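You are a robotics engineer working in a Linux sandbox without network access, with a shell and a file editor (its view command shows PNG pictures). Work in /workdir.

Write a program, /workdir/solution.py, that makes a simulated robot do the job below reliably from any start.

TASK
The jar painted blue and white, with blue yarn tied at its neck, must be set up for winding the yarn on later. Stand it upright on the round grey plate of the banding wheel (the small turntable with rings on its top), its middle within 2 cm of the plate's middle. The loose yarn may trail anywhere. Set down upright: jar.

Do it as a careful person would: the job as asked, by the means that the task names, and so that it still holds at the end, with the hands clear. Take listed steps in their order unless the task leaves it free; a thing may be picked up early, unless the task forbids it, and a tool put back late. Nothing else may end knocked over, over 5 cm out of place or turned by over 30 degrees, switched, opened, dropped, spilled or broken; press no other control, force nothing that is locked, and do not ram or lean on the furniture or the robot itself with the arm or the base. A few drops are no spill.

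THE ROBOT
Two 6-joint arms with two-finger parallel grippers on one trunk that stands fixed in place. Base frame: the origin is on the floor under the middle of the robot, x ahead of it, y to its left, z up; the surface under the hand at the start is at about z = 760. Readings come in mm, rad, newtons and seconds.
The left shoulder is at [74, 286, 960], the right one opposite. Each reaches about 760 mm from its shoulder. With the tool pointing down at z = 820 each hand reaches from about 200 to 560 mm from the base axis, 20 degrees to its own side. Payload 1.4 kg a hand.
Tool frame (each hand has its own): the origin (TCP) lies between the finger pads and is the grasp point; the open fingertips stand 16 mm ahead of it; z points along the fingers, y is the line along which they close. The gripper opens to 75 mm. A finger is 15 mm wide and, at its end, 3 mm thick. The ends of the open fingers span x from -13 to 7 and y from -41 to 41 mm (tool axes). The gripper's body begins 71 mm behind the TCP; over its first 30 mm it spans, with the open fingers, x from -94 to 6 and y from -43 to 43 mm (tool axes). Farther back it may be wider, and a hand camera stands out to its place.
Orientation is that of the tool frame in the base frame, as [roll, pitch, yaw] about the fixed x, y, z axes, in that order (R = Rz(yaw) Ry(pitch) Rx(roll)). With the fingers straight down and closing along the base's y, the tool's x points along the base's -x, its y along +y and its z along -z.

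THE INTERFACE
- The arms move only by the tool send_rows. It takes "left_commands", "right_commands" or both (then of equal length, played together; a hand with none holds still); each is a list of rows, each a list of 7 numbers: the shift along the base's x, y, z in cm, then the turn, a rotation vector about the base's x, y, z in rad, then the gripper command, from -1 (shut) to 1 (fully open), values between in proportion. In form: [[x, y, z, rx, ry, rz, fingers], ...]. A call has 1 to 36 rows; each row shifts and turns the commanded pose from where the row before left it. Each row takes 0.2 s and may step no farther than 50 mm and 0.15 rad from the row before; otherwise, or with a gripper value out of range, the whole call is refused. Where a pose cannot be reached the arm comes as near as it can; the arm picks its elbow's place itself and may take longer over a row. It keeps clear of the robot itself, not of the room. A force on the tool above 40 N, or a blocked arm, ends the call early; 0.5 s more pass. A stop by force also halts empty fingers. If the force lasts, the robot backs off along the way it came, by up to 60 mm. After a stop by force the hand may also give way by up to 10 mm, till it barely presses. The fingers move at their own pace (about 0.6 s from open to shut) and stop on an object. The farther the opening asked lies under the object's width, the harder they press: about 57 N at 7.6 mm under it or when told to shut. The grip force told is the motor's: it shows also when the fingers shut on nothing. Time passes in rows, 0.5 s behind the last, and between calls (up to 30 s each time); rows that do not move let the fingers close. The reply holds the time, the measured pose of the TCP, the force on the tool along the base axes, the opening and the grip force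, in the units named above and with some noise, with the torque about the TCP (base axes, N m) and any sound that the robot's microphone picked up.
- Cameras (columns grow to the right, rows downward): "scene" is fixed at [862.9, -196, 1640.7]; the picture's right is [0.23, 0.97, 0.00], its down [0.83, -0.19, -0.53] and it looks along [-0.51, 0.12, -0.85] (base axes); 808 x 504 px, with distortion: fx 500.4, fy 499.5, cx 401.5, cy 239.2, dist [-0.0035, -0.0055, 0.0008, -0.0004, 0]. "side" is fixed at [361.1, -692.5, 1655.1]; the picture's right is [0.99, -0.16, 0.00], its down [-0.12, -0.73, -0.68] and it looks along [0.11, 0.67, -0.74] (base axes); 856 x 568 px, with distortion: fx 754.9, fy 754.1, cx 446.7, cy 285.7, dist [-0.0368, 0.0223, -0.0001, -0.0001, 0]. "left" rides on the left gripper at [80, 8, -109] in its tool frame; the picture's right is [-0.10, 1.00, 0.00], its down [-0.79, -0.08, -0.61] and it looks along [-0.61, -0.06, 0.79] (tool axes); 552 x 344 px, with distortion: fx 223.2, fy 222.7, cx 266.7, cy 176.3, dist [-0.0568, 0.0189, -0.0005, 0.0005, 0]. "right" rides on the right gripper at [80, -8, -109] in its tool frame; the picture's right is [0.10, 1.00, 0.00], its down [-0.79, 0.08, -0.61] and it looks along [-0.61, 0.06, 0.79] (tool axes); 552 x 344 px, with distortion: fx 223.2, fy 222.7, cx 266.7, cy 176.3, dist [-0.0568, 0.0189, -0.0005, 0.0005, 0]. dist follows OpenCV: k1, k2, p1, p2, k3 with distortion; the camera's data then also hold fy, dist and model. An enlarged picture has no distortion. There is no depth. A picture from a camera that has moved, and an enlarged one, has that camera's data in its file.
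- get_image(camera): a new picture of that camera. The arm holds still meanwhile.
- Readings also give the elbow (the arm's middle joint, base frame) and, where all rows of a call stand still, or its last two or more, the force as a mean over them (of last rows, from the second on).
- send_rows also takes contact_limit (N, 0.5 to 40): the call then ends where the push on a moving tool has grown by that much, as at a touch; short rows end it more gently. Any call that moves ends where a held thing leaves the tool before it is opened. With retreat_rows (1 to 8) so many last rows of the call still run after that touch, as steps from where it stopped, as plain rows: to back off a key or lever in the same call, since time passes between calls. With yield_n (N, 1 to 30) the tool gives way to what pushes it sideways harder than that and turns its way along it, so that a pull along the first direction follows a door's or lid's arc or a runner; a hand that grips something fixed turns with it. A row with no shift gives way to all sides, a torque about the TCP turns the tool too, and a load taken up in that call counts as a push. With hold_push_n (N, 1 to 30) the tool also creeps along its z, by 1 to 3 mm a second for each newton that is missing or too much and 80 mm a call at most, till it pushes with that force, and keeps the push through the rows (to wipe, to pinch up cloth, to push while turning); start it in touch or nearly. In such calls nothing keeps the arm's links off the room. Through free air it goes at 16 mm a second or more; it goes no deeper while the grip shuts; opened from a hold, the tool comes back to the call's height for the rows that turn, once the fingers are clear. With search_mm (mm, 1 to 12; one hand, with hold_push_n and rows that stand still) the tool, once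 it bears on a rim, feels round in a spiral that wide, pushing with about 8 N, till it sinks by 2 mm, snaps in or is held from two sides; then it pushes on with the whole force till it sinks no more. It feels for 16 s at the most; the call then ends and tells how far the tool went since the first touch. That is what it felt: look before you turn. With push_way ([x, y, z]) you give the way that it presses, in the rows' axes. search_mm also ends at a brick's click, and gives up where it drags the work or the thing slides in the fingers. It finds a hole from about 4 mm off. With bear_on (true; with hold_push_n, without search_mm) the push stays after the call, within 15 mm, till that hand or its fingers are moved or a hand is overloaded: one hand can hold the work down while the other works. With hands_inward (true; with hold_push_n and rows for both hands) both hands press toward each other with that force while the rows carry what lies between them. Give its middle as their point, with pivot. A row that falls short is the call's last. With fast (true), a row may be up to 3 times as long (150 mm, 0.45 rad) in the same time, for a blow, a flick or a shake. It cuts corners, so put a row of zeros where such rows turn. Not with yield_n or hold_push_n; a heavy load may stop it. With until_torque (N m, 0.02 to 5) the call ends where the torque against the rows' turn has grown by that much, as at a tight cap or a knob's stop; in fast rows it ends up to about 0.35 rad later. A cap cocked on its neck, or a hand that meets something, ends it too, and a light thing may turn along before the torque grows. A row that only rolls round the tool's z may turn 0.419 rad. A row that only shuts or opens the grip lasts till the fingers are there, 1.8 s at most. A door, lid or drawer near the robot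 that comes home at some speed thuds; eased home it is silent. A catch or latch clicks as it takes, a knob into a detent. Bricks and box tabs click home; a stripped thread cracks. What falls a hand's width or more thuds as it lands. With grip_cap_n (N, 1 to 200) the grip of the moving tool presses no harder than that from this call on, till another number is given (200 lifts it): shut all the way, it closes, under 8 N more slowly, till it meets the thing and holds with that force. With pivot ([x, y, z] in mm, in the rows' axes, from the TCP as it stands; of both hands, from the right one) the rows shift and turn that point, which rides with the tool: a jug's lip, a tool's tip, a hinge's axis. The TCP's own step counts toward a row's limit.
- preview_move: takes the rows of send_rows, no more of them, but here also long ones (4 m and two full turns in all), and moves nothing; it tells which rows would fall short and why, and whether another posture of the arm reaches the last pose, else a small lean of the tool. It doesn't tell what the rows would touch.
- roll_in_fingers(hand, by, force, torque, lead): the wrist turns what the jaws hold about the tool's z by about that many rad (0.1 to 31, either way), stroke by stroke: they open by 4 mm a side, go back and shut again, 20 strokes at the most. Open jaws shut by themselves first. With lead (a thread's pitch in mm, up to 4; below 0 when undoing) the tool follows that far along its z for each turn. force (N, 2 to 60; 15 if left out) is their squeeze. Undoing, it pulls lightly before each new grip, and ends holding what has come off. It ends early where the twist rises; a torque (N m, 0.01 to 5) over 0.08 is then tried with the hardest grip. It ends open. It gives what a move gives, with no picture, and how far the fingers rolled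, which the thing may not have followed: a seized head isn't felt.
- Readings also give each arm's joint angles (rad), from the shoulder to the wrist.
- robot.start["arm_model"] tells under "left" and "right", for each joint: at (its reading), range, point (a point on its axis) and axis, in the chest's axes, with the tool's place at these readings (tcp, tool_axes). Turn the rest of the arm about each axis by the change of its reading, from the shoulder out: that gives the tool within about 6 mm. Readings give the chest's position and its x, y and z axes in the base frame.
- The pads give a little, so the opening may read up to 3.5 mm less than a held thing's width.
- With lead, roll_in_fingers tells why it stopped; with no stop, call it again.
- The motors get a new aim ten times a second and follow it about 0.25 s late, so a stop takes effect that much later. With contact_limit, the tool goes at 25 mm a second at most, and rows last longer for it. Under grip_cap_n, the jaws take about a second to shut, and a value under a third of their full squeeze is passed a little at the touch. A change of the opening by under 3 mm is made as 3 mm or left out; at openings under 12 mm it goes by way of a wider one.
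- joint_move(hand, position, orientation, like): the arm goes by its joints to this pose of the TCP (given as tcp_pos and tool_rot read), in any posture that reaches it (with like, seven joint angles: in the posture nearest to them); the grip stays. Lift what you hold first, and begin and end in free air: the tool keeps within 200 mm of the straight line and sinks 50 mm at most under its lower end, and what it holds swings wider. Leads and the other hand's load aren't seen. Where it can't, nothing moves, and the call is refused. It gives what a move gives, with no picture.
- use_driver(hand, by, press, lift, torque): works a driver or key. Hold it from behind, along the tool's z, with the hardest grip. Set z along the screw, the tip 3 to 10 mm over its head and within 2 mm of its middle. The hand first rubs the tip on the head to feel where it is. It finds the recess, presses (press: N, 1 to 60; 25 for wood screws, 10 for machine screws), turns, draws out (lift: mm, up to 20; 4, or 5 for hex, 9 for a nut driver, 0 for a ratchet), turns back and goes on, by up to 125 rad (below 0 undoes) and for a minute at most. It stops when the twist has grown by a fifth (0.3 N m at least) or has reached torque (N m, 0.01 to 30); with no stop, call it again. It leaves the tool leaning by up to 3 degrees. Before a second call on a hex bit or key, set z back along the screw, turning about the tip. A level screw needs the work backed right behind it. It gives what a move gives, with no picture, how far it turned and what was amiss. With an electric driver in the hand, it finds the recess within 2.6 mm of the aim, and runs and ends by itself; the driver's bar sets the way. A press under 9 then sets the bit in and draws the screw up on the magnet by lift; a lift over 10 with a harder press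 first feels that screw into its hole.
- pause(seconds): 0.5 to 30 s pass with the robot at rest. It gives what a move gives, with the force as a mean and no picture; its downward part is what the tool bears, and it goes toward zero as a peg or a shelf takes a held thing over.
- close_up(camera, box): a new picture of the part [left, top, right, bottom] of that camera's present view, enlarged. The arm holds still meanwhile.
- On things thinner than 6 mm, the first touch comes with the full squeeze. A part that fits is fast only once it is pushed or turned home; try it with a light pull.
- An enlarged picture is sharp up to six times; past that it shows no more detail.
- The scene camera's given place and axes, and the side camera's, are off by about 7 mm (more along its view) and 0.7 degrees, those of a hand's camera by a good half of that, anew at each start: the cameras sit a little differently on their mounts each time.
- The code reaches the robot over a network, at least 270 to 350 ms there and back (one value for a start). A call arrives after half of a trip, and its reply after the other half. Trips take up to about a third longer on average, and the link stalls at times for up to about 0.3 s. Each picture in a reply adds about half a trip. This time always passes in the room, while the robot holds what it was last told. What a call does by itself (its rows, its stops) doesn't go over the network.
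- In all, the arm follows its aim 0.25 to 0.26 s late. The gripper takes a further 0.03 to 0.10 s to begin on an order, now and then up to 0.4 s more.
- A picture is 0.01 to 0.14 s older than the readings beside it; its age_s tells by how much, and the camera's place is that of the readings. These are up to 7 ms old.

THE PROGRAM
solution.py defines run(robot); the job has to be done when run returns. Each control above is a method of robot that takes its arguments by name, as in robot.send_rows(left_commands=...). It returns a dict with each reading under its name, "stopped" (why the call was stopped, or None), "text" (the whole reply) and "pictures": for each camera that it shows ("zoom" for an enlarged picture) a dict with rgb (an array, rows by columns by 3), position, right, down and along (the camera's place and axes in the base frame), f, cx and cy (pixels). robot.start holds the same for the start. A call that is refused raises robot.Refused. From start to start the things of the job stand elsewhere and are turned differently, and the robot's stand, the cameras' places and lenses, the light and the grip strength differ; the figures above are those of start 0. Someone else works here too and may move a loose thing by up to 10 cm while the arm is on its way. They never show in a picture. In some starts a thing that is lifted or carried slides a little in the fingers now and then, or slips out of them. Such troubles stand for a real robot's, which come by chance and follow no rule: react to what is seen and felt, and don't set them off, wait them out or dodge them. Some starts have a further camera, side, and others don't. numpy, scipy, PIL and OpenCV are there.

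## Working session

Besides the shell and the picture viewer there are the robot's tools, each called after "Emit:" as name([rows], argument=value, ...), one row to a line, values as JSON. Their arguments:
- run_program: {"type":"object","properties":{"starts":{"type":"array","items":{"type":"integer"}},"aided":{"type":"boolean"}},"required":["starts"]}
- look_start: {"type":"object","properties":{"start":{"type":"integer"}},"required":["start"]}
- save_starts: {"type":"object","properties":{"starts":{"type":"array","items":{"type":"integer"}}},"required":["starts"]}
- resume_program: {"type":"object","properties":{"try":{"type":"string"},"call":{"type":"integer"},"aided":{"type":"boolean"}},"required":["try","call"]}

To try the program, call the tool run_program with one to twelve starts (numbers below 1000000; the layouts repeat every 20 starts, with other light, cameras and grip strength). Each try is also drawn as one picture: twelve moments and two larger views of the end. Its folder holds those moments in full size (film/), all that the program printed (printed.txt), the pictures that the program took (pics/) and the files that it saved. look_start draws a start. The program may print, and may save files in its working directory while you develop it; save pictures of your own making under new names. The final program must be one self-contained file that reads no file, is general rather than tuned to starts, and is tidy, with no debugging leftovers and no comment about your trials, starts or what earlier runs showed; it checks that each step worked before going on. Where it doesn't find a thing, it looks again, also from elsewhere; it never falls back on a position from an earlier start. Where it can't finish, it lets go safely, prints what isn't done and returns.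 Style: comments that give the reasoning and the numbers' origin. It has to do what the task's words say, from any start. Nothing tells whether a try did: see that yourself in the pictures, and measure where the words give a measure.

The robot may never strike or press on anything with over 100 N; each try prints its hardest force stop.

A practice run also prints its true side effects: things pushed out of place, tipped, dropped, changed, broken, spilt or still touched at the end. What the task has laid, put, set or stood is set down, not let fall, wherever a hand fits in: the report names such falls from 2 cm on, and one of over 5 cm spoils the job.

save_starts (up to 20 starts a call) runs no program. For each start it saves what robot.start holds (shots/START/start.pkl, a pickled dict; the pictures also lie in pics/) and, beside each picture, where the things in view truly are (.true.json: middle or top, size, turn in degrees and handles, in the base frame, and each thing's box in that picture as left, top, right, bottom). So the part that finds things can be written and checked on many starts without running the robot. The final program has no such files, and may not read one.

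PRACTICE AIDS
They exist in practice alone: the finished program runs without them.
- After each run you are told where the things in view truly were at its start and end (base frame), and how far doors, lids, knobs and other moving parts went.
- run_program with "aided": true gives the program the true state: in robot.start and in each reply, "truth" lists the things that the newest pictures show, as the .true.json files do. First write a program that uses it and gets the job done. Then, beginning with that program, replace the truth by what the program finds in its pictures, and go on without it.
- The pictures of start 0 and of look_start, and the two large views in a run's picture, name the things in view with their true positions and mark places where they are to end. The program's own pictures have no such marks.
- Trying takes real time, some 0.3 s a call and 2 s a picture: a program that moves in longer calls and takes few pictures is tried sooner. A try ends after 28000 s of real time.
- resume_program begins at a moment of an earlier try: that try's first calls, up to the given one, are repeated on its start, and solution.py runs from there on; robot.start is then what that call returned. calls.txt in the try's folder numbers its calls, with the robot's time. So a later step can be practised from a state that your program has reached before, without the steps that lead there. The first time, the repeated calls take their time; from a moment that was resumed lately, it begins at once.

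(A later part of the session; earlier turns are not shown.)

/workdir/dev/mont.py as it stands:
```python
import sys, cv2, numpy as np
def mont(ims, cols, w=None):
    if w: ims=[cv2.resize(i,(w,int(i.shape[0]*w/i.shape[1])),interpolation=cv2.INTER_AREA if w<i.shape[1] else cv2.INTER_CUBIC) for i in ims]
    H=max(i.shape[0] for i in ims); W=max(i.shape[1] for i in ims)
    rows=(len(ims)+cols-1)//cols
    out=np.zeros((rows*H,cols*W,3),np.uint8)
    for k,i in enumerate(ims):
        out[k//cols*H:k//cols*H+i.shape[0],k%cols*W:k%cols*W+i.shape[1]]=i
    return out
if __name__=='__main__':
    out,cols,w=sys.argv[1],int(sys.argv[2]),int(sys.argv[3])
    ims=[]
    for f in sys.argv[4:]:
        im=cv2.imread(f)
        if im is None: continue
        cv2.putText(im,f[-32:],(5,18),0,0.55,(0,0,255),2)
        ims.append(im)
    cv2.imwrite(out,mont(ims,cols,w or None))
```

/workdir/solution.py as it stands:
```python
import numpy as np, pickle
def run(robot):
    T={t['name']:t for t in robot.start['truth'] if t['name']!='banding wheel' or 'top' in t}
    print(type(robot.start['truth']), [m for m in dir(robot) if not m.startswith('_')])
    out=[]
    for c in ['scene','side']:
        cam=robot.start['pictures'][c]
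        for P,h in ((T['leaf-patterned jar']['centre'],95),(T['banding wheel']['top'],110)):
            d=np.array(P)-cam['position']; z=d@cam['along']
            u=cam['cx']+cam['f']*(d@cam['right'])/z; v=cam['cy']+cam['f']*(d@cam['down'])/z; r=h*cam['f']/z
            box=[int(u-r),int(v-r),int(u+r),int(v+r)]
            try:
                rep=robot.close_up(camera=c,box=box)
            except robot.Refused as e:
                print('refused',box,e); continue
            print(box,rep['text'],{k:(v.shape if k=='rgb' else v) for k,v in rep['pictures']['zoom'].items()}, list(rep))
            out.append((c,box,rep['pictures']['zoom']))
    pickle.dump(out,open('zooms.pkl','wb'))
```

View /workdir/dev/m1.png

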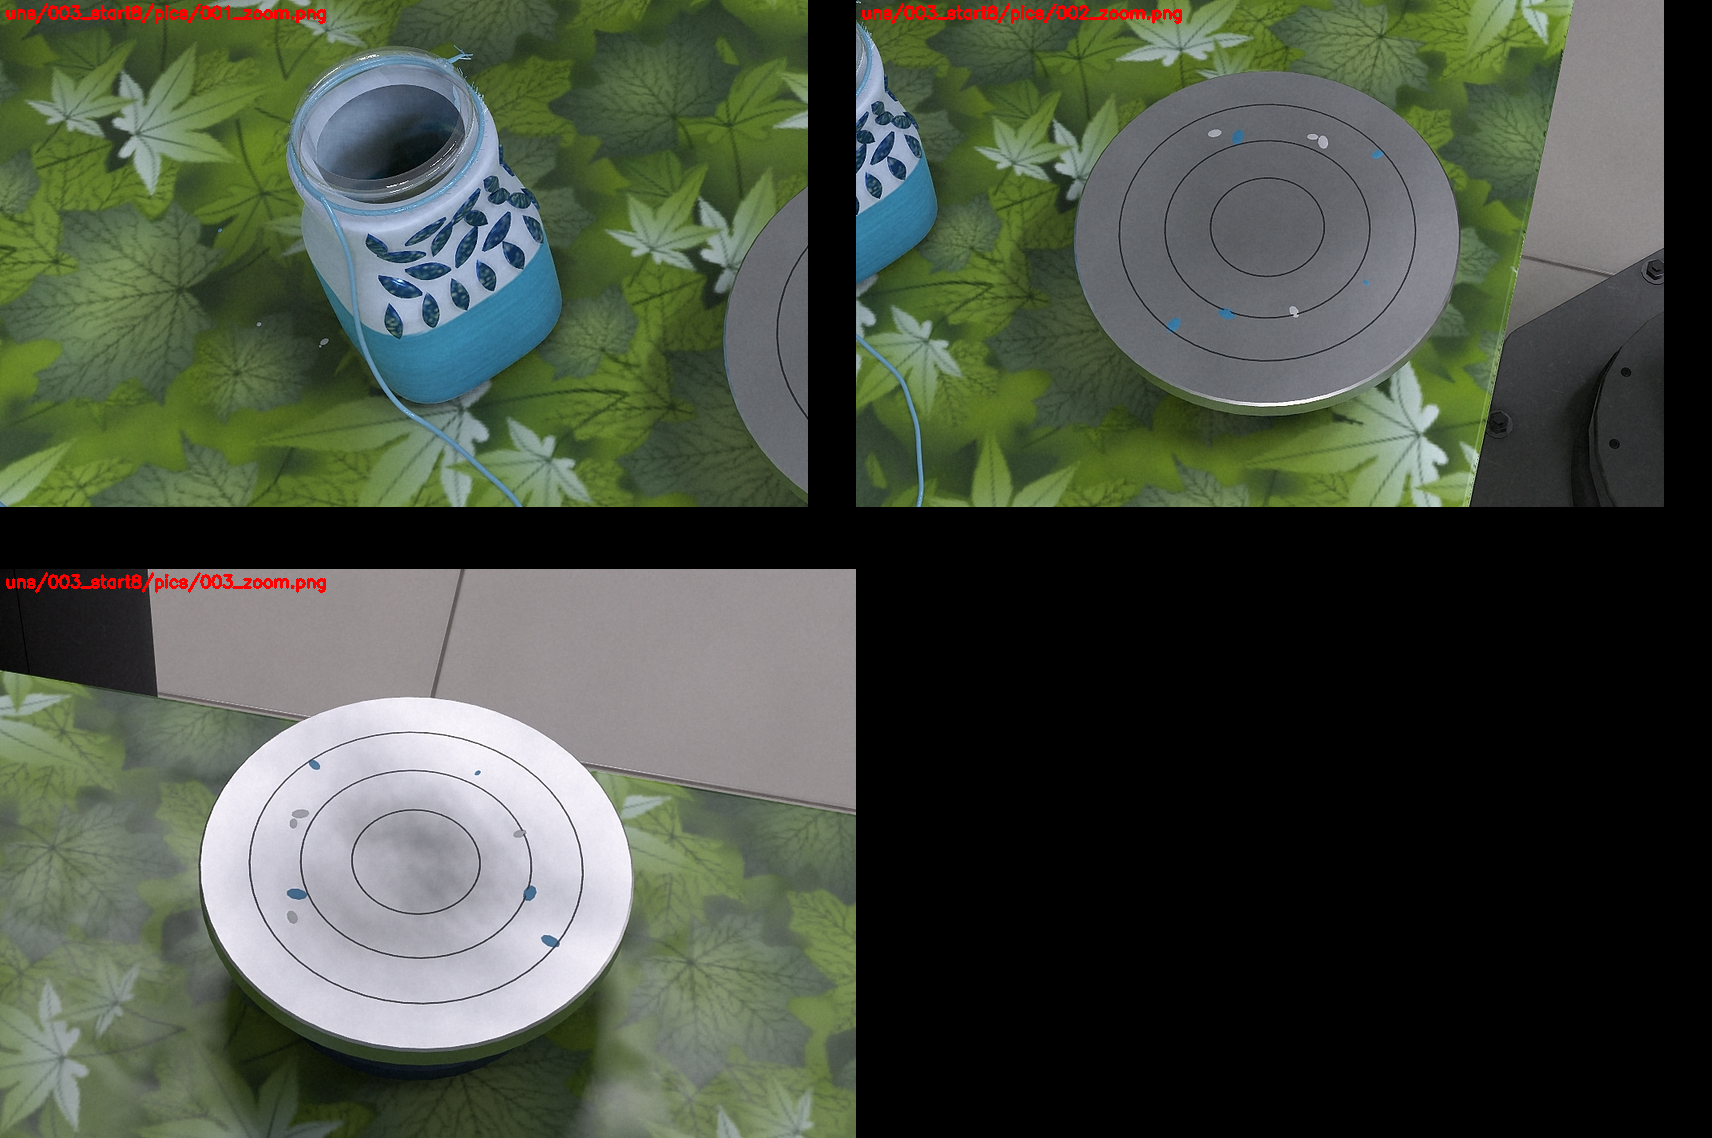

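```bash
cd /workdir; cat > dev/base.py <<'E'
import numpy as np, pickle
from scipy.spatial.transform import Rotation as Rot
np.set_printoptions(precision=1,suppress=True,linewidth=200)
UP=np.array([0,0,1.])
def tool_frame(heading,lean):
    h=np.array([np.cos(heading),np.sin(heading),0])
    z=np.sin(lean)*h-np.cos(lean)*UP
    y=np.cross(UP,h)
    return np.column_stack([np.cross(y,z),y,z])
class Arm:
    def __init__(s,robot,hand):
        s.r=robot; s.h=hand; s.rep=robot.start; s.g=1.0
    @property
    def p(s): return np.array(s.rep[s.h+'_tcp_pos'])
    @property
    def R(s): return Rot.from_euler('xyz',s.rep[s.h+'_tool_rot']).as_matrix()
    def rows(s,rows,**kw):
        s.rep=s.r.send_rows(**{s.h+'_commands':[[float(x) for x in r] for r in rows]},**kw); return s.rep
    def go(s,p,R=None,step=30,turn=0.1,**kw):
        d=np.array(p)-s.p; w=np.zeros(3) if R is None else Rot.from_matrix(R@s.R.T).as_rotvec()
        n=int(max(1,np.ceil(np.linalg.norm(d)/step),np.ceil(np.linalg.norm(w)/turn)))
        s.rows([[*(d/n/10),*(w/n),s.g]]*n+[[0,0,0,0,0,0,s.g]]*2,**kw)
        e=np.zeros(3) if R is None else Rot.from_matrix(R@s.R.T).as_rotvec()
        print('go',np.array(p),'err',s.p-p,np.degrees(e),'F',s.rep[s.h+'_wrist_force'],'w',s.rep[s.h+'_width'],s.rep['stopped'],'t',s.rep['time'],list(s.rep.get('pictures',{})))
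def truth(rep):
    return {t['name']:t for t in rep['truth'] if t['name']!='banding wheel' or 'top' in t}
E
cat dev/base.py > solution.py; cat >> solution.py <<'E'
def run(robot):
    T=truth(robot.start)
    a=Arm(robot,'right'); j=np.array(T['leaf-patterned jar']['centre']); j[2]=886
    hd=np.arctan2(j[1]+300,j[0]-60)
    out=[]
    def shot(tag,zoom=None):
        rep=robot.get_image(camera='right'); out.append((tag,rep['pictures']['right'],a.p,a.R))
        if zoom:
            rep=robot.close_up(camera='right',box=zoom); out.append((tag+'z',rep['pictures']['zoom'],a.p,a.R))
    R=tool_frame(hd,np.radians(50))
    a.go(j-120*R[:,2]+[0,0,20],R); print(a.rep['text'])
    a.go(a.p,None)
    a.go(j-120*R[:,2],R); shot('a',[170,0,380,170])
    a.go(j-60*R[:,2],R); shot('b',[140,0,400,200])
    R=tool_frame(hd,np.radians(75))
    a.go(j-90*R[:,2]+[0,0,50],R); a.go(j-90*R[:,2]+[0,0,50],R); shot('c',[140,0,400,200])
    R=tool_frame(hd,np.radians(85))
    a.go(j-40*R[:,2]+[0,0,65],R); a.go(j-40*R[:,2]+[0,0,65],R); shot('d',[140,0,400,200])
    print(robot.preview_move(right_commands=[[30,0,0,0,0,0,1]]))
    pickle.dump(out,open('shots.pkl','wb'))
E
```

```text
(no output)
```

Emit:
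run_program(starts=[0], aided=true)

```text
start 0: the program ran to its end; ended at 20 s after 17 calls; force stops 0; side effects: none; picture: runs/004_start0/film.png
truly, at the start (base frame, mm): leaf-patterned jar middle [714.0, -220.0, 827.0], turned -69.0 degrees; banding wheel top [410.0, 14.0, 820.0], turned -135.0 degrees; glue gun switch middle [220.0, -685.0, 854.0], slid to 0.0 (shut 0.0, open 13.0); pearl flower middle [230.0, -484.0, 762.0], turned -101.0 degrees; pearl flower middle [217.0, -497.0, 762.0], turned -84.0 degrees; pearl flower middle [244.0, -498.0, 762.0], turned -16.0 degrees; pearl flower middle [231.0, -511.0, 762.0], turned 1.0 degrees; pearl flower middle [243.0, -472.0, 762.0], turned -118.0 degrees; pearl flower middle [204.0, -510.0, 762.0], turned -67.0 degrees; pearl flower middle [257.0, -486.0, 762.0], turned -33.0 degrees; pearl flower middle [219.0, -524.0, 762.0], turned 18.0 degrees; pearl flower middle [245.0, -525.0, 762.0], turned 86.0 degrees; backing card middle [244.0, -498.0, 760.0], turned -135.0 degrees; pearl flower middle [233.0, -538.0, 762.0], turned 103.0 degrees; banding wheel head middle [410.0, 14.0, 814.0], turned to -0.0 degrees (shut 0.0, open 360.0); pearl flower middle [255.0, -459.0, 762.0], turned -135.0 degrees
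truly, at the end (base frame, mm): leaf-patterned jar middle [714.0, -220.0, 827.0], turned -69.0 degrees; banding wheel top [410.0, 14.0, 820.0], turned -135.0 degrees; length of yarn middle [568.0, -150.0, 767.0]; banding wheel head middle [410.0, 14.0, 814.0], turned to -0.0 degrees (shut 0.0, open 360.0); banding wheel middle [410.0, 14.0, 781.0], turned -135.0 degrees; cloth daisy middle [935.0, -345.0, 781.0], turned -137.0 degrees; electric tea light middle [831.0, -456.0, 778.0], turned -143.0 degrees; electric tea light middle [764.0, -522.0, 778.0], turned -119.0 degrees; electric tea light middle [819.0, -510.0, 778.0], turned -131.0 degrees; cloth daisy middle [978.0, -373.0, 781.0], turned -133.0 degrees; blue paint pot lid middle [990.0, -78.0, 818.0], turned -125.0 degrees; wooden bead middle [740.0, -596.0, 922.0], turned -135.0 degrees; blue paint pot middle [990.0, -78.0, 790.0], turned -125.0 degrees; wooden bead middle [723.0, -613.0, 922.0], turned -135.0 degrees; lid middle [902.0, -534.0, 849.0], turned -135.0 degrees; white paint pot lid middle [1047.0, -148.0, 818.0], turned -143.0 degrees
truly, parts that move: glue gun switch slides from 0 (shut) to 13 (open) mm: 0 at the start, 0 to 0 on the way, 0 at the end; banding wheel head turns from 0 (shut) to 360 (open) degrees: -0 at the start, -0 to -0 on the way, -0 at the end; white tea light button slides from 0 (shut) to 2 (open) mm: -0 at the start, -0 to -0 on the way, -0 at the end; pink tea light button slides from 0 (shut) to 2 (open) mm: -0 at the start, -0 to -0 on the way, -0 at the end
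hort by 152.0 mm and 0.0 rad; no clear posture reaches the last pose from here)', 'truth': [{'name': 'leaf-patterned jar', 'centre': [714.0, -220.0, 827.0], 'size': [81.0, 81.0, 135.0], 'yaw': -69.0, 'tilt': 0, 'foot_top_z': [760.0, 895.0]}, {'name': 'banding wheel', 'top': [410.0, 14.0, 820.0], 'size': [120.0, 120.0], 'yaw': -135.0}, {'name': 'length of yarn', 'centre': [568.0, -150.0, 767.0], 'corners': [[778.0, 31.0, 761.0], [765.0, 48.0, 761.0], [321.0, -279.0, 761.0], [343.0, -316.0, 761.0]], 'top_z': 884.0}, {'name': 'banding wheel head', 'centre': [410.0, 14.0, 814.0], 'handles': [[350.0, 74.0, 815.0]], 'moves': 'turns', 'axis': [0.0, 0.0, 1.0], 'pivot': [410.0, 14.0, 810.0], 'now': -0.0, 'shut_open': [0.0, 360.0]}, {'name': 'banding wheel', 'centre': [410.0, 14.0, 781.0], 'size': [124.0, 124.0, 42.0], 'yaw': -135.0, 'tilt': 0, 'foot_top_z': [760.0, 802.0]}, {'name': 'cloth daisy', 'centre': [935.0, -345.0, 781.0], 'size': [215.0, 42.0, 43.0], 'yaw': -137.0, 'tilt': 0, 'foot_top_z': [759.0, 802.0]}, {'name': 'electric tea light', 'centre': [831.0, -456.0, 778.0], 'size': [36.0, 36.0, 36.0], 'yaw': -143.0, 'tilt': 0, 'foot_top_z': [760.0, 796.0]}, {'name': 'electric tea light', 'centre': [764.0, -522.0, 778.0], 'size': [36.0, 36.0, 36.0], 'yaw': -119.0, 'tilt': 0, 'foot_top_z': [760.0, 796.0]}, {'name': 'electric tea light', 'centre': [819.0, -510.0, 778.0], 'size': [36.0, 36.0, 36.0], 'yaw': -131.0, 'tilt': 0, 'foot_top_z': [760.0, 796.0]}, {'name': 'cloth daisy', 'centre': [978.0, -373.0, 781.0], 'size': [215.0, 42.0, 43.0], 'yaw': -133.0, 'tilt': 0, 'foot_top_z': [759.0, 802.0]}, {'name': 'blue paint pot lid', 'centre': [990.0, -78.0, 818.0], 'size': [54.0, 54.0, 13.0], 'yaw': -125.0, 'tilt': 0, 'foot_top_z': [811.0, 824.0]}, {'name': 'wooden bead', 'centre': [740.0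, -596.0, 922.0], 'size': [20.0, 19.0, 19.0], 'yaw': -135.0, 'tilt': 0, 'foot_top_z': [913.0, 932.0]}, {'name': 'blue paint pot', 'centre': [990.0, -78.0, 790.0], 'size': [54.0, 54.0, 60.0], 'yaw': -125.0, 'tilt': 0, 'foot_top_z': [760.0, 820.0]}, {'name': 'wooden bead', 'centre': [723.0, -613.0, 922.0], 'size': [20.0, 19.0, 19.0], 'yaw': -135.0, 'tilt': 0, 'foot_top_z': [913.0, 932.0]}, {'name': 'lid', 'centre': [902.0, -534.0, 849.0], 'size': [51.0, 51.0, 15.0], 'yaw': -135.0, 'tilt': 0, 'foot_top_z': [841.0, 856.0]}, {'name': 'white paint pot lid', 'centre': [1047.0, -148.0, 818.0], 'size': [54.0, 54.0, 13.0], 'yaw': -143.0, 'tilt': 0, 'foot_top_z': [811.0, 824.0]}], 'pictures': {}}
```

```bash
cd /workdir; cut -c1-420 runs/004_start0/printed.txt; ls runs/004_start0/pics | grep png | tr '\n' ' '; cat > dev/pk.py <<'E'
import pickle,sys,cv2
sys.path.insert(0,'dev')
from mont import mont
o=pickle.load(open(sys.argv[1],'rb'))
ims=[]
for x in o:
    im=x[1]['rgb'][::-1,::-1,::-1].copy(); cv2.putText(im,x[0],(5,18),0,0.6,(0,0,255),2); ims.append(im)
cv2.imwrite('dev/m1.png',mont(ims,int(sys.argv[2]),int(sys.argv[3])))
E
python3 dev/pk.py runs/004_start0/shots.pkl 2 800
```

```text
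go [ 622.8 -231.2  983.1] err [-4.7 -0.   2.3] [-0.  -0.3 -0.5] F [-7.5, -1.3, -1.4] w 75.0 None t 4.3 []
time: 4.3
left_tcp_pos: [265.4, 60.5, 1022.5]
left_tool_rot: [-3.129, 0.0, 3.14]
left_wrist_force: [0.3, 1.3, -0.8]
left_mean force: [0.59, -0.27, -0.08]
left_wrist_torque: [0.01, -0.02, -0.02]
left_width: 75.0
left_gripper_force: 0.0
left_joint angles: [0.761, 0.293, 0.0, 1.316, 1.522, 1.562, 0.759]
left_elbow: [129.9, 232.9, 1213.1]
right_tcp_pos: [618.1, -231.2, 985.4]
right_tool_rot: [3.14, 0.868, -3.013]
right_wrist_force: [-7.5, -1.3, -1.4]
right_mean force: [-8.39, -1.48, -2.53]
right_wrist_torque: [0.0, 0.06, 0.03]
right_width: 75.0
right_gripper_force: 0.0
right_joint angles: [0.12, 0.539, 0.0, 1.319, 0.415, 1.562, -0.005]
right_elbow: [214.1, -280.8, 1187.1]
right joints allow a turn about the tool's z of: [2.094, -2.094]
chest position: [0.0, -0.0, 960.0]
chest axes: [[1.0, 0.0, 0.0], [0.0, 1.0, 0.0], [0.0, 0.0, 1.0]]
go [ 618.1 -231.2  985.4] err [0.1 0.1 0.1] [0. 0. 0.] F [-6.9, -1.4, -1.2] w 75.0 None t 5.7 []
go [ 622.8 -231.2  963.1] err [ 3.9 -0.   8. ] [0.  0.9 0.2] F [-0.3, 0.2, 3.1] w 75.0 None t 7.1 []
go [ 668.4 -225.6  924.6] err [-0.7 -0.5 -4.5] [ 0.  -0.3  0.1] F [-12.9, -2.0, -0.6] w 75.0 None t 9.9 []
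go [ 627.7 -230.6  959.3] err [  1.5   0.6 -12.6] [-0.1 -1.2  0.1] F [5.5, 1.0, -1.6] w 75.0 None t 13.1 []
go [ 627.7 -230.6  959.3] err [0.5 0.2 1.4] [-0.2  0.  -0.1] F [3.8, 0.6, -1.6] w 75.0 None t 14.5 []
go [ 674.4 -224.8  954.5] err [-4.  -0.4  6.5] [-0.1  0.6  0. ] F [-4.6, -0.1, 0.1] w 75.0 None t 17.0 []
go [ 674.4 -224.8  954.5] err [-0.1 -0.1  2.6] [0.1 0.4 0.1] F [-5.4, -0.3, 1.2] w 75.0 None t 18.4 []
{'stopped': None, 'text': 'right hand would fall short: row 1 (row 1: the arm is stretched; short by 152.0 mm and 0.0 rad; no clear posture reaches the last pose from here)', 'right hand would fall short': 'row 1 (row 1: the arm is stretched; short by 152.0 mm and 0.0 rad; no clear posture reaches the last pose from here)', 'truth': [{'name': 'leaf-patterned jar', 'centre': [714.0, -220.0, 827.0], 'size': [81.0, 81.0
000_left.png 000_right.png 000_scene.png 000_side.png 005_right.png 006_zoom.png 008_right.png 009_zoom.png 013_right.png 014_zoom.png 018_right.png 019_zoom.png 
```

View /workdir/dev/m1.png

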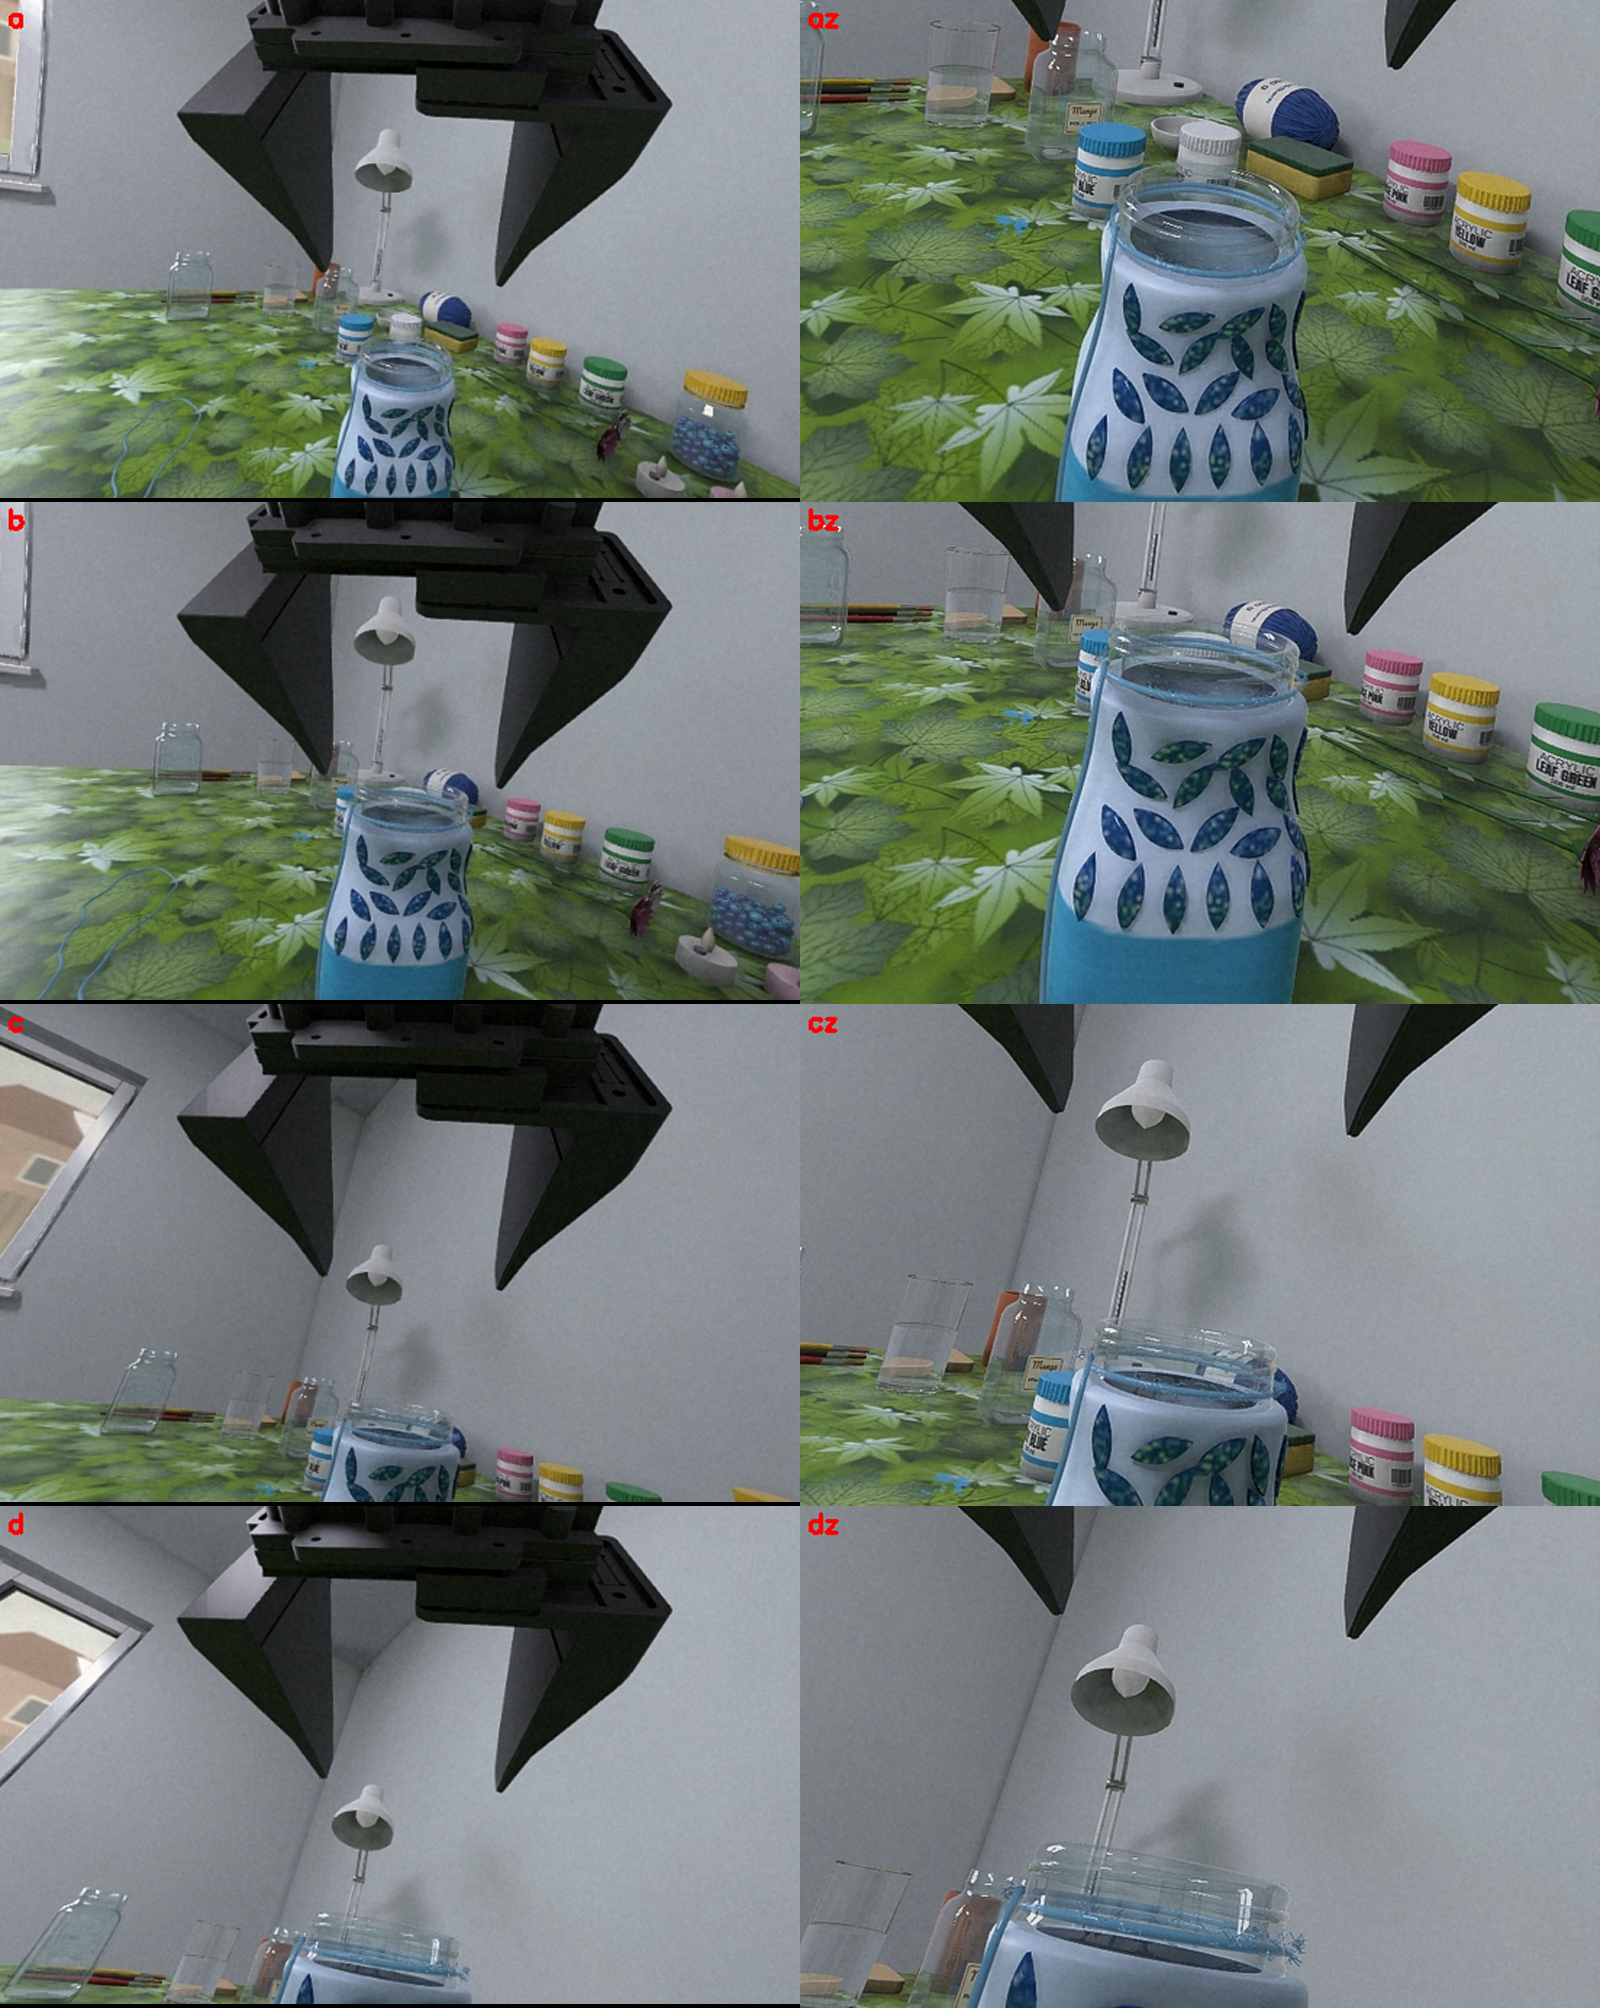

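```bash
cd /workdir; cat >> dev/base.py <<'E'
def project(cam,P):
    d=np.atleast_2d(P)-cam['position']; z=d@cam['along']
    return np.stack([cam['cx']+cam['f']*(d@cam['right'])/z, cam['cy']+cam['f']*(d@cam['down'])/z],-1)
def zoom(robot,name,cam,P,h):
    u,v=project(cam,P)[0]; r=h*cam['f']/((np.array(P)-cam['position'])@cam['along']); H,W=cam['rgb'].shape[:2]
    box=[int(max(0,u-r)),int(max(0,v-r)),int(min(W,u+r)),int(min(H,v+r))]
    return robot.close_up(camera=name,box=box)['pictures']['zoom']
E
cat dev/base.py > solution.py; cat >> solution.py <<'E'
def run(robot):
    T=truth(robot.start)
    j=np.array(T['leaf-patterned jar']['centre']); 
    hand='right' if j[1]<50 else 'left'; by=-300 if hand=='right' else 300
    a=Arm(robot,hand); out=[]
    for c in ('scene','side'):
        if c in robot.start['pictures']: out.append((c,zoom(robot,c,robot.start['pictures'][c],j,85),None,None,T['leaf-patterned jar']))
    j[2]=886
    hd=np.arctan2(j[1]-by,j[0]-60); d=np.hypot(j[1]-by,j[0]-60)
    def shot(tag):
        rep=robot.get_image(camera=hand); cam=rep['pictures'][hand]; J=truth(rep).get('leaf-patterned jar')
        out.append((tag,cam,a.p,a.R,J))
        out.append((tag+'z',zoom(robot,hand,cam,j-[0,0,50],100),a.p,a.R,J))
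    lean=np.radians(np.interp(d,[540,600,660,735],[35,42,52,72]))
    R=tool_frame(hd,min(lean,np.radians(35)))
    a.go(j-180*R[:,2]-[40,0,0],R); shot('a')
    J=out[-1][4]
    if J: j[:2]=J['centre'][:2]
    R=tool_frame(hd,lean)
    a.go(j-80*R[:,2],R); a.go(j-80*R[:,2],R); shot('b')
    a.go(j-50*R[:,2],R); shot('c')
    pickle.dump(out,open('shots.pkl','wb'))
E
```

```text
(no output)
```

Emit:
run_program(starts=[1,3,12], aided=true)

```text
start 1: the program ran to its end; ended at 14 s after 12 calls; force stops 0; side effects: none; picture: runs/005_start1/film.png
truly, at the start (base frame, mm): leaf-patterned jar middle [763.0, -89.0, 827.0], turned 55.0 degrees; banding wheel top [516.0, 191.0, 820.0], turned -135.0 degrees; glue gun switch middle [326.0, -508.0, 854.0], slid to 0.0 (shut 0.0, open 13.0); hot-melt rod in the glue gun middle [355.0, -558.0, 856.0], slid to 0.0 (shut 0.0, open 46.0); glue gun middle [323.0, -504.0, 808.0], turned 120.0 degrees; glue gun trigger middle [328.0, -511.0, 793.0], turned to -0.0 degrees (shut 0.0, open 22.0); wooden star middle [214.0, -379.0, 762.0], turned -110.0 degrees; pearl flower middle [339.0, -361.0, 762.0], turned 103.0 degrees; wooden heart middle [176.0, -410.0, 762.0], turned -85.0 degrees; wooden heart middle [247.0, -339.0, 762.0], turned -135.0 degrees; pearl flower middle [325.0, -347.0, 762.0], turned 18.0 degrees; pearl flower middle [310.0, -333.0, 762.0], turned -67.0 degrees; pearl flower middle [351.0, -349.0, 762.0], turned 86.0 degrees; glitter foam strip middle [390.0, -418.0, 761.0], turned -132.0 degrees; pearl flower middle [337.0, -334.0, 762.0], turned 1.0 degrees; pearl flower middle [323.0, -320.0, 762.0], turned -84.0 degrees
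truly, at the end (base frame, mm): leaf-patterned jar middle [763.0, -89.0, 827.0], turned 55.0 degrees; banding wheel top [516.0, 191.0, 820.0], turned -135.0 degrees; length of yarn middle [625.0, -31.0, 769.0]; white tea light button middle [930.0, -270.0, 779.0], slid to -0.0 (shut 0.0, open 2.0); yellow tea light button middle [860.0, -340.0, 779.0], slid to -0.0 (shut 0.0, open 2.0); electric tea light middle [937.0, -279.0, 778.0], turned -143.0 degrees; banding wheel head middle [516.0, 191.0, 814.0], turned to -0.0 degrees (shut 0.0, open 360.0); electric tea light middle [871.0, -346.0, 778.0], turned -119.0 degrees; cloth daisy middle [1041.0, -168.0, 781.0], turned -137.0 degrees; pink tea light button middle [916.0, -326.0, 779.0], slid to -0.0 (shut 0.0, open 2.0); electric tea light middle [925.0, -334.0, 778.0], turned -131.0 degrees; banding wheel middle [516.0, 191.0, 781.0], turned -135.0 degrees; wooden bead middle [846.0, -419.0, 922.0], turned -135.0 degrees; wooden bead middle [830.0, -436.0, 922.0], turned -135.0 degrees; blue ribbon reel middle [846.0, -436.0, 850.0], turned -45.0 degrees; wooden bead middle [813.0, -453.0, 922.0], turned -135.0 degrees
truly, parts that move: glue gun switch slides from 0 (shut) to 13 (open) mm: 0 at the start, 0 to 0 on the way, 0 at the end; hot-melt rod in the glue gun slides from 0 (shut) to 46 (open) mm: 0 at the start, 0 to 0 on the way, 0 at the end; glue gun trigger turns from 0 (shut) to 22 (open) degrees: -0 at the start, -0 to -0 on the way, -0 at the end; banding wheel head turns from 0 (shut) to 360 (open) degrees: -0 at the start, -0 to -0 on the way, -0 at the end; yellow tea light button slides from 0 (shut) to 2 (open) mm: -0 at the start, -0 to -0 on the way, -0 at the end; white tea light button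 slides from 0 (shut) to 2 (open) mm: -0 at the start, -0 to -0 on the way, -0 at the end; pink tea light button slides from 0 (shut) to 2 (open) mm: -0 at the start, -0 to -0 on the way, -0 at the end
go [ 624.1 -118.7 1033.4] err [-62.3 -61.1  -4.3] [ 1.  -6.3  2.8] F [-1.9, -0.3, -0.6] w 75.0 None t 4.7 []
go [ 690.2 -110.8  911.1] err [1.3 0.7 6.5] [-0.4  0.3  0.2] F [-0.5, -0.5, 2.1] w 75.0 None t 8.6 []
go [ 690.2 -110.8  911.1] err [1.1 0.8 1.9] [-0.5  0.5  0.2] F [-0.1, -0.3, 1.9] w 75.0 None t 10.1 []
go [ 717.5 -102.6  901.7] err [-2.9 -0.8 -4.6] [ 0.3 -0.3  0.1] F [-6.8, -2.0, 0.7] w 75.0 None t 12.6 []

start 3: the program ran to its end; ended at 13 s after 12 calls; force stops 0; side effects: none; picture: runs/005_start3/film.png
truly, at the start (base frame, mm): leaf-patterned jar middle [692.0, 161.0, 827.0], turned -78.0 degrees; banding wheel top [516.0, -120.0, 820.0], turned -45.0 degrees; square glass jar middle [261.0, 467.0, 822.0], turned -45.0 degrees; rinsing glass middle [378.0, 584.0, 815.0], turned -45.0 degrees; paint brush middle [216.0, 564.0, 765.0], turned 43.0 degrees; paint brush middle [192.0, 597.0, 765.0], turned 45.0 degrees; paint brush middle [166.0, 631.0, 765.0], turned 47.0 degrees; banding wheel head middle [516.0, -120.0, 814.0], turned to -0.0 degrees (shut 0.0, open 360.0); square glass jar middle [523.0, 559.0, 822.0], turned -45.0 degrees; banding wheel middle [516.0, -120.0, 781.0], turned -45.0 degrees; old label middle [549.0, 533.0, 809.0], turned 45.0 degrees; wooden plaque middle [314.0, 725.0, 766.0], turned -41.0 degrees; blue paint pot lid middle [608.0, 460.0, 818.0], turned -35.0 degrees; brush pot middle [376.0, 801.0, 807.0], turned -45.0 degrees; blue paint pot middle [608.0, 460.0, 790.0], turned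 -35.0 degrees; length of yarn middle [560.0, 253.0, 767.0]
truly, at the end (base frame, mm): leaf-patterned jar middle [692.0, 161.0, 827.0], turned -78.0 degrees; banding wheel top [516.0, -120.0, 820.0], turned -45.0 degrees; length of yarn middle [560.0, 253.0, 767.0]; blue paint pot lid middle [608.0, 460.0, 818.0], turned -35.0 degrees; blue paint pot middle [608.0, 460.0, 790.0], turned -35.0 degrees; banding wheel head middle [516.0, -120.0, 814.0], turned to -0.0 degrees (shut 0.0, open 360.0); banding wheel middle [516.0, -120.0, 781.0], turned -45.0 degrees; cloth daisy middle [875.0, 405.0, 781.0], turned -47.0 degrees; white paint pot lid middle [679.0, 516.0, 818.0], turned -53.0 degrees; white paint pot middle [679.0, 516.0, 790.0], turned -53.0 degrees; white tea light button middle [977.0, 294.0, 779.0], slid to -0.0 (shut 0.0, open 2.0); electric tea light middle [986.0, 301.0, 778.0], turned -53.0 degrees; old label middle [549.0, 533.0, 809.0], turned 45.0 degrees; cloth daisy middle [903.0, 447.0, 781.0], turned -43.0 degrees; pink tea light button middle [1033.0, 280.0, 779.0], slid to -0.0 (shut 0.0, open 2.0); square glass jar middle [523.0, 559.0, 822.0], turned -45.0 degrees
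truly, parts that move: banding wheel head turns from 0 (shut) to 360 (open) degrees: -0 at the start, -0 to -0 on the way, -0 at the end; white tea light button slides from 0 (shut) to 2 (open) mm: -0 at the start, -0 to -0 on the way, -0 at the end; pink tea light button slides from 0 (shut) to 2 (open) mm: -0 at the start, -0 to -0 on the way, -0 at the end
go [ 551.2  183.2 1033.4] err [-1.5  0.9  1.2] [0.2 0.1 0.3] F [-2.7, 0.6, 0.1] w 75.1 None t 4.8 []
go [632.3 174.1 937.6] err [ 1.2 -2.1  6.5] [-0.   0.1 -0.2] F [-2.3, -0.2, 1.9] w 75.1 None t 7.9 []
go [632.3 174.1 937.6] err [ 0.9 -0.  -1. ] [-0.   0.1 -0.3] F [-1.3, -1.0, 1.7] w 75.1 None t 9.3 []
go [654.7 169.2 918.2] err [-5.7  1.1 -6.5] [-0.1 -0.4 -0. ] F [-5.8, 0.9, 0.1] w 75.1 None t 11.7 []

start 12: the program ran to its end; ended at 12 s after 12 calls; force stops 0; side effects: none; picture: runs/005_start12/film.png
truly, at the start (base frame, mm): leaf-patterned jar middle [541.0, -49.0, 827.0], turned -146.0 degrees; banding wheel top [445.0, 50.0, 820.0], turned -135.0 degrees; banding wheel head middle [445.0, 50.0, 814.0], turned to -0.0 degrees (shut 0.0, open 360.0); banding wheel middle [445.0, 50.0, 781.0], turned -135.0 degrees; length of yarn middle [523.0, -129.0, 772.0]; pearl flower middle [291.0, -424.0, 762.0], turned -135.0 degrees; pearl flower middle [278.0, -436.0, 762.0], turned -118.0 degrees; pearl flower middle [305.0, -438.0, 762.0], turned -50.0 degrees; pearl flower middle [292.0, -450.0, 762.0], turned -33.0 degrees; pearl flower middle [265.0, -449.0, 762.0], turned -101.0 degrees; pearl flower middle [319.0, -452.0, 762.0], turned 35.0 degrees; pearl flower middle [279.0, -463.0, 762.0], turned -16.0 degrees; pearl flower middle [306.0, -465.0, 762.0], turned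 52.0 degrees; pearl flower middle [253.0, -462.0, 762.0], turned -84.0 degrees; backing card middle [279.0, -463.0, 760.0], turned -135.0 degrees; pearl flower middle [294.0, -477.0, 762.0], turned 69.0 degrees
truly, at the end (base frame, mm): leaf-patterned jar middle [541.0, -49.0, 827.0], turned -146.0 degrees; banding wheel top [445.0, 50.0, 820.0], turned -135.0 degrees; length of yarn middle [523.0, -129.0, 772.0]; banding wheel head middle [445.0, 50.0, 814.0], turned to -0.0 degrees (shut 0.0, open 360.0); banding wheel middle [445.0, 50.0, 781.0], turned -135.0 degrees; pearl flower middle [291.0, -424.0, 762.0], turned -135.0 degrees
truly, parts that move: banding wheel head turns from 0 (shut) to 360 (open) degrees: -0 at the start, -0 to -0 on the way, -0 at the end
go [ 409.5  -96.8 1033.4] err [ 1.1  0.4 -2.3] [ 0.4 -0.6  0.3] F [3.8, 1.7, 1.9] w 74.9 None t 3.8 []
go [500.  -70.4 951.3] err [-3.2 -1.6  4.3] [ 0.2  0.1 -0. ] F [-1.9, -0.5, -0.8] w 74.9 None t 7.1 []
go [500.  -70.4 951.3] err [-0.2  0.2 -0.9] [ 0.2 -0.  -0.2] F [-7.8, -3.6, -2.1] w 74.9 None t 8.6 []
go [515.4 -62.4 926.8] err [-0.9 -0.5  1. ] [-0.4  0.2 -0.2] F [-4.6, -1.5, -1.4] w 74.9 None t 11.1 []
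```

```bash
cd /workdir; cat > dev/ov.py <<'E'
import pickle,sys,cv2,numpy as np
sys.path.insert(0,'dev')
from mont import mont
ims=[]
for r in ['005_start1','005_start3','005_start12']:
    o=pickle.load(open(f'runs/{r}/shots.pkl','rb'))
    for x in o:
        if x[0] in ('scene','az','cz'):
            im=x[1]['rgb'][:,:,::-1].copy()
            if x[2] is not None: im=im[::-1,::-1].copy()
            cv2.putText(im,r+x[0],(5,18),0,0.6,(0,0,255),2); ims.append(im)
cv2.imwrite('dev/m1.png',mont(ims,3,660))
E
python3 dev/ov.py
```

```text
(no output)
```

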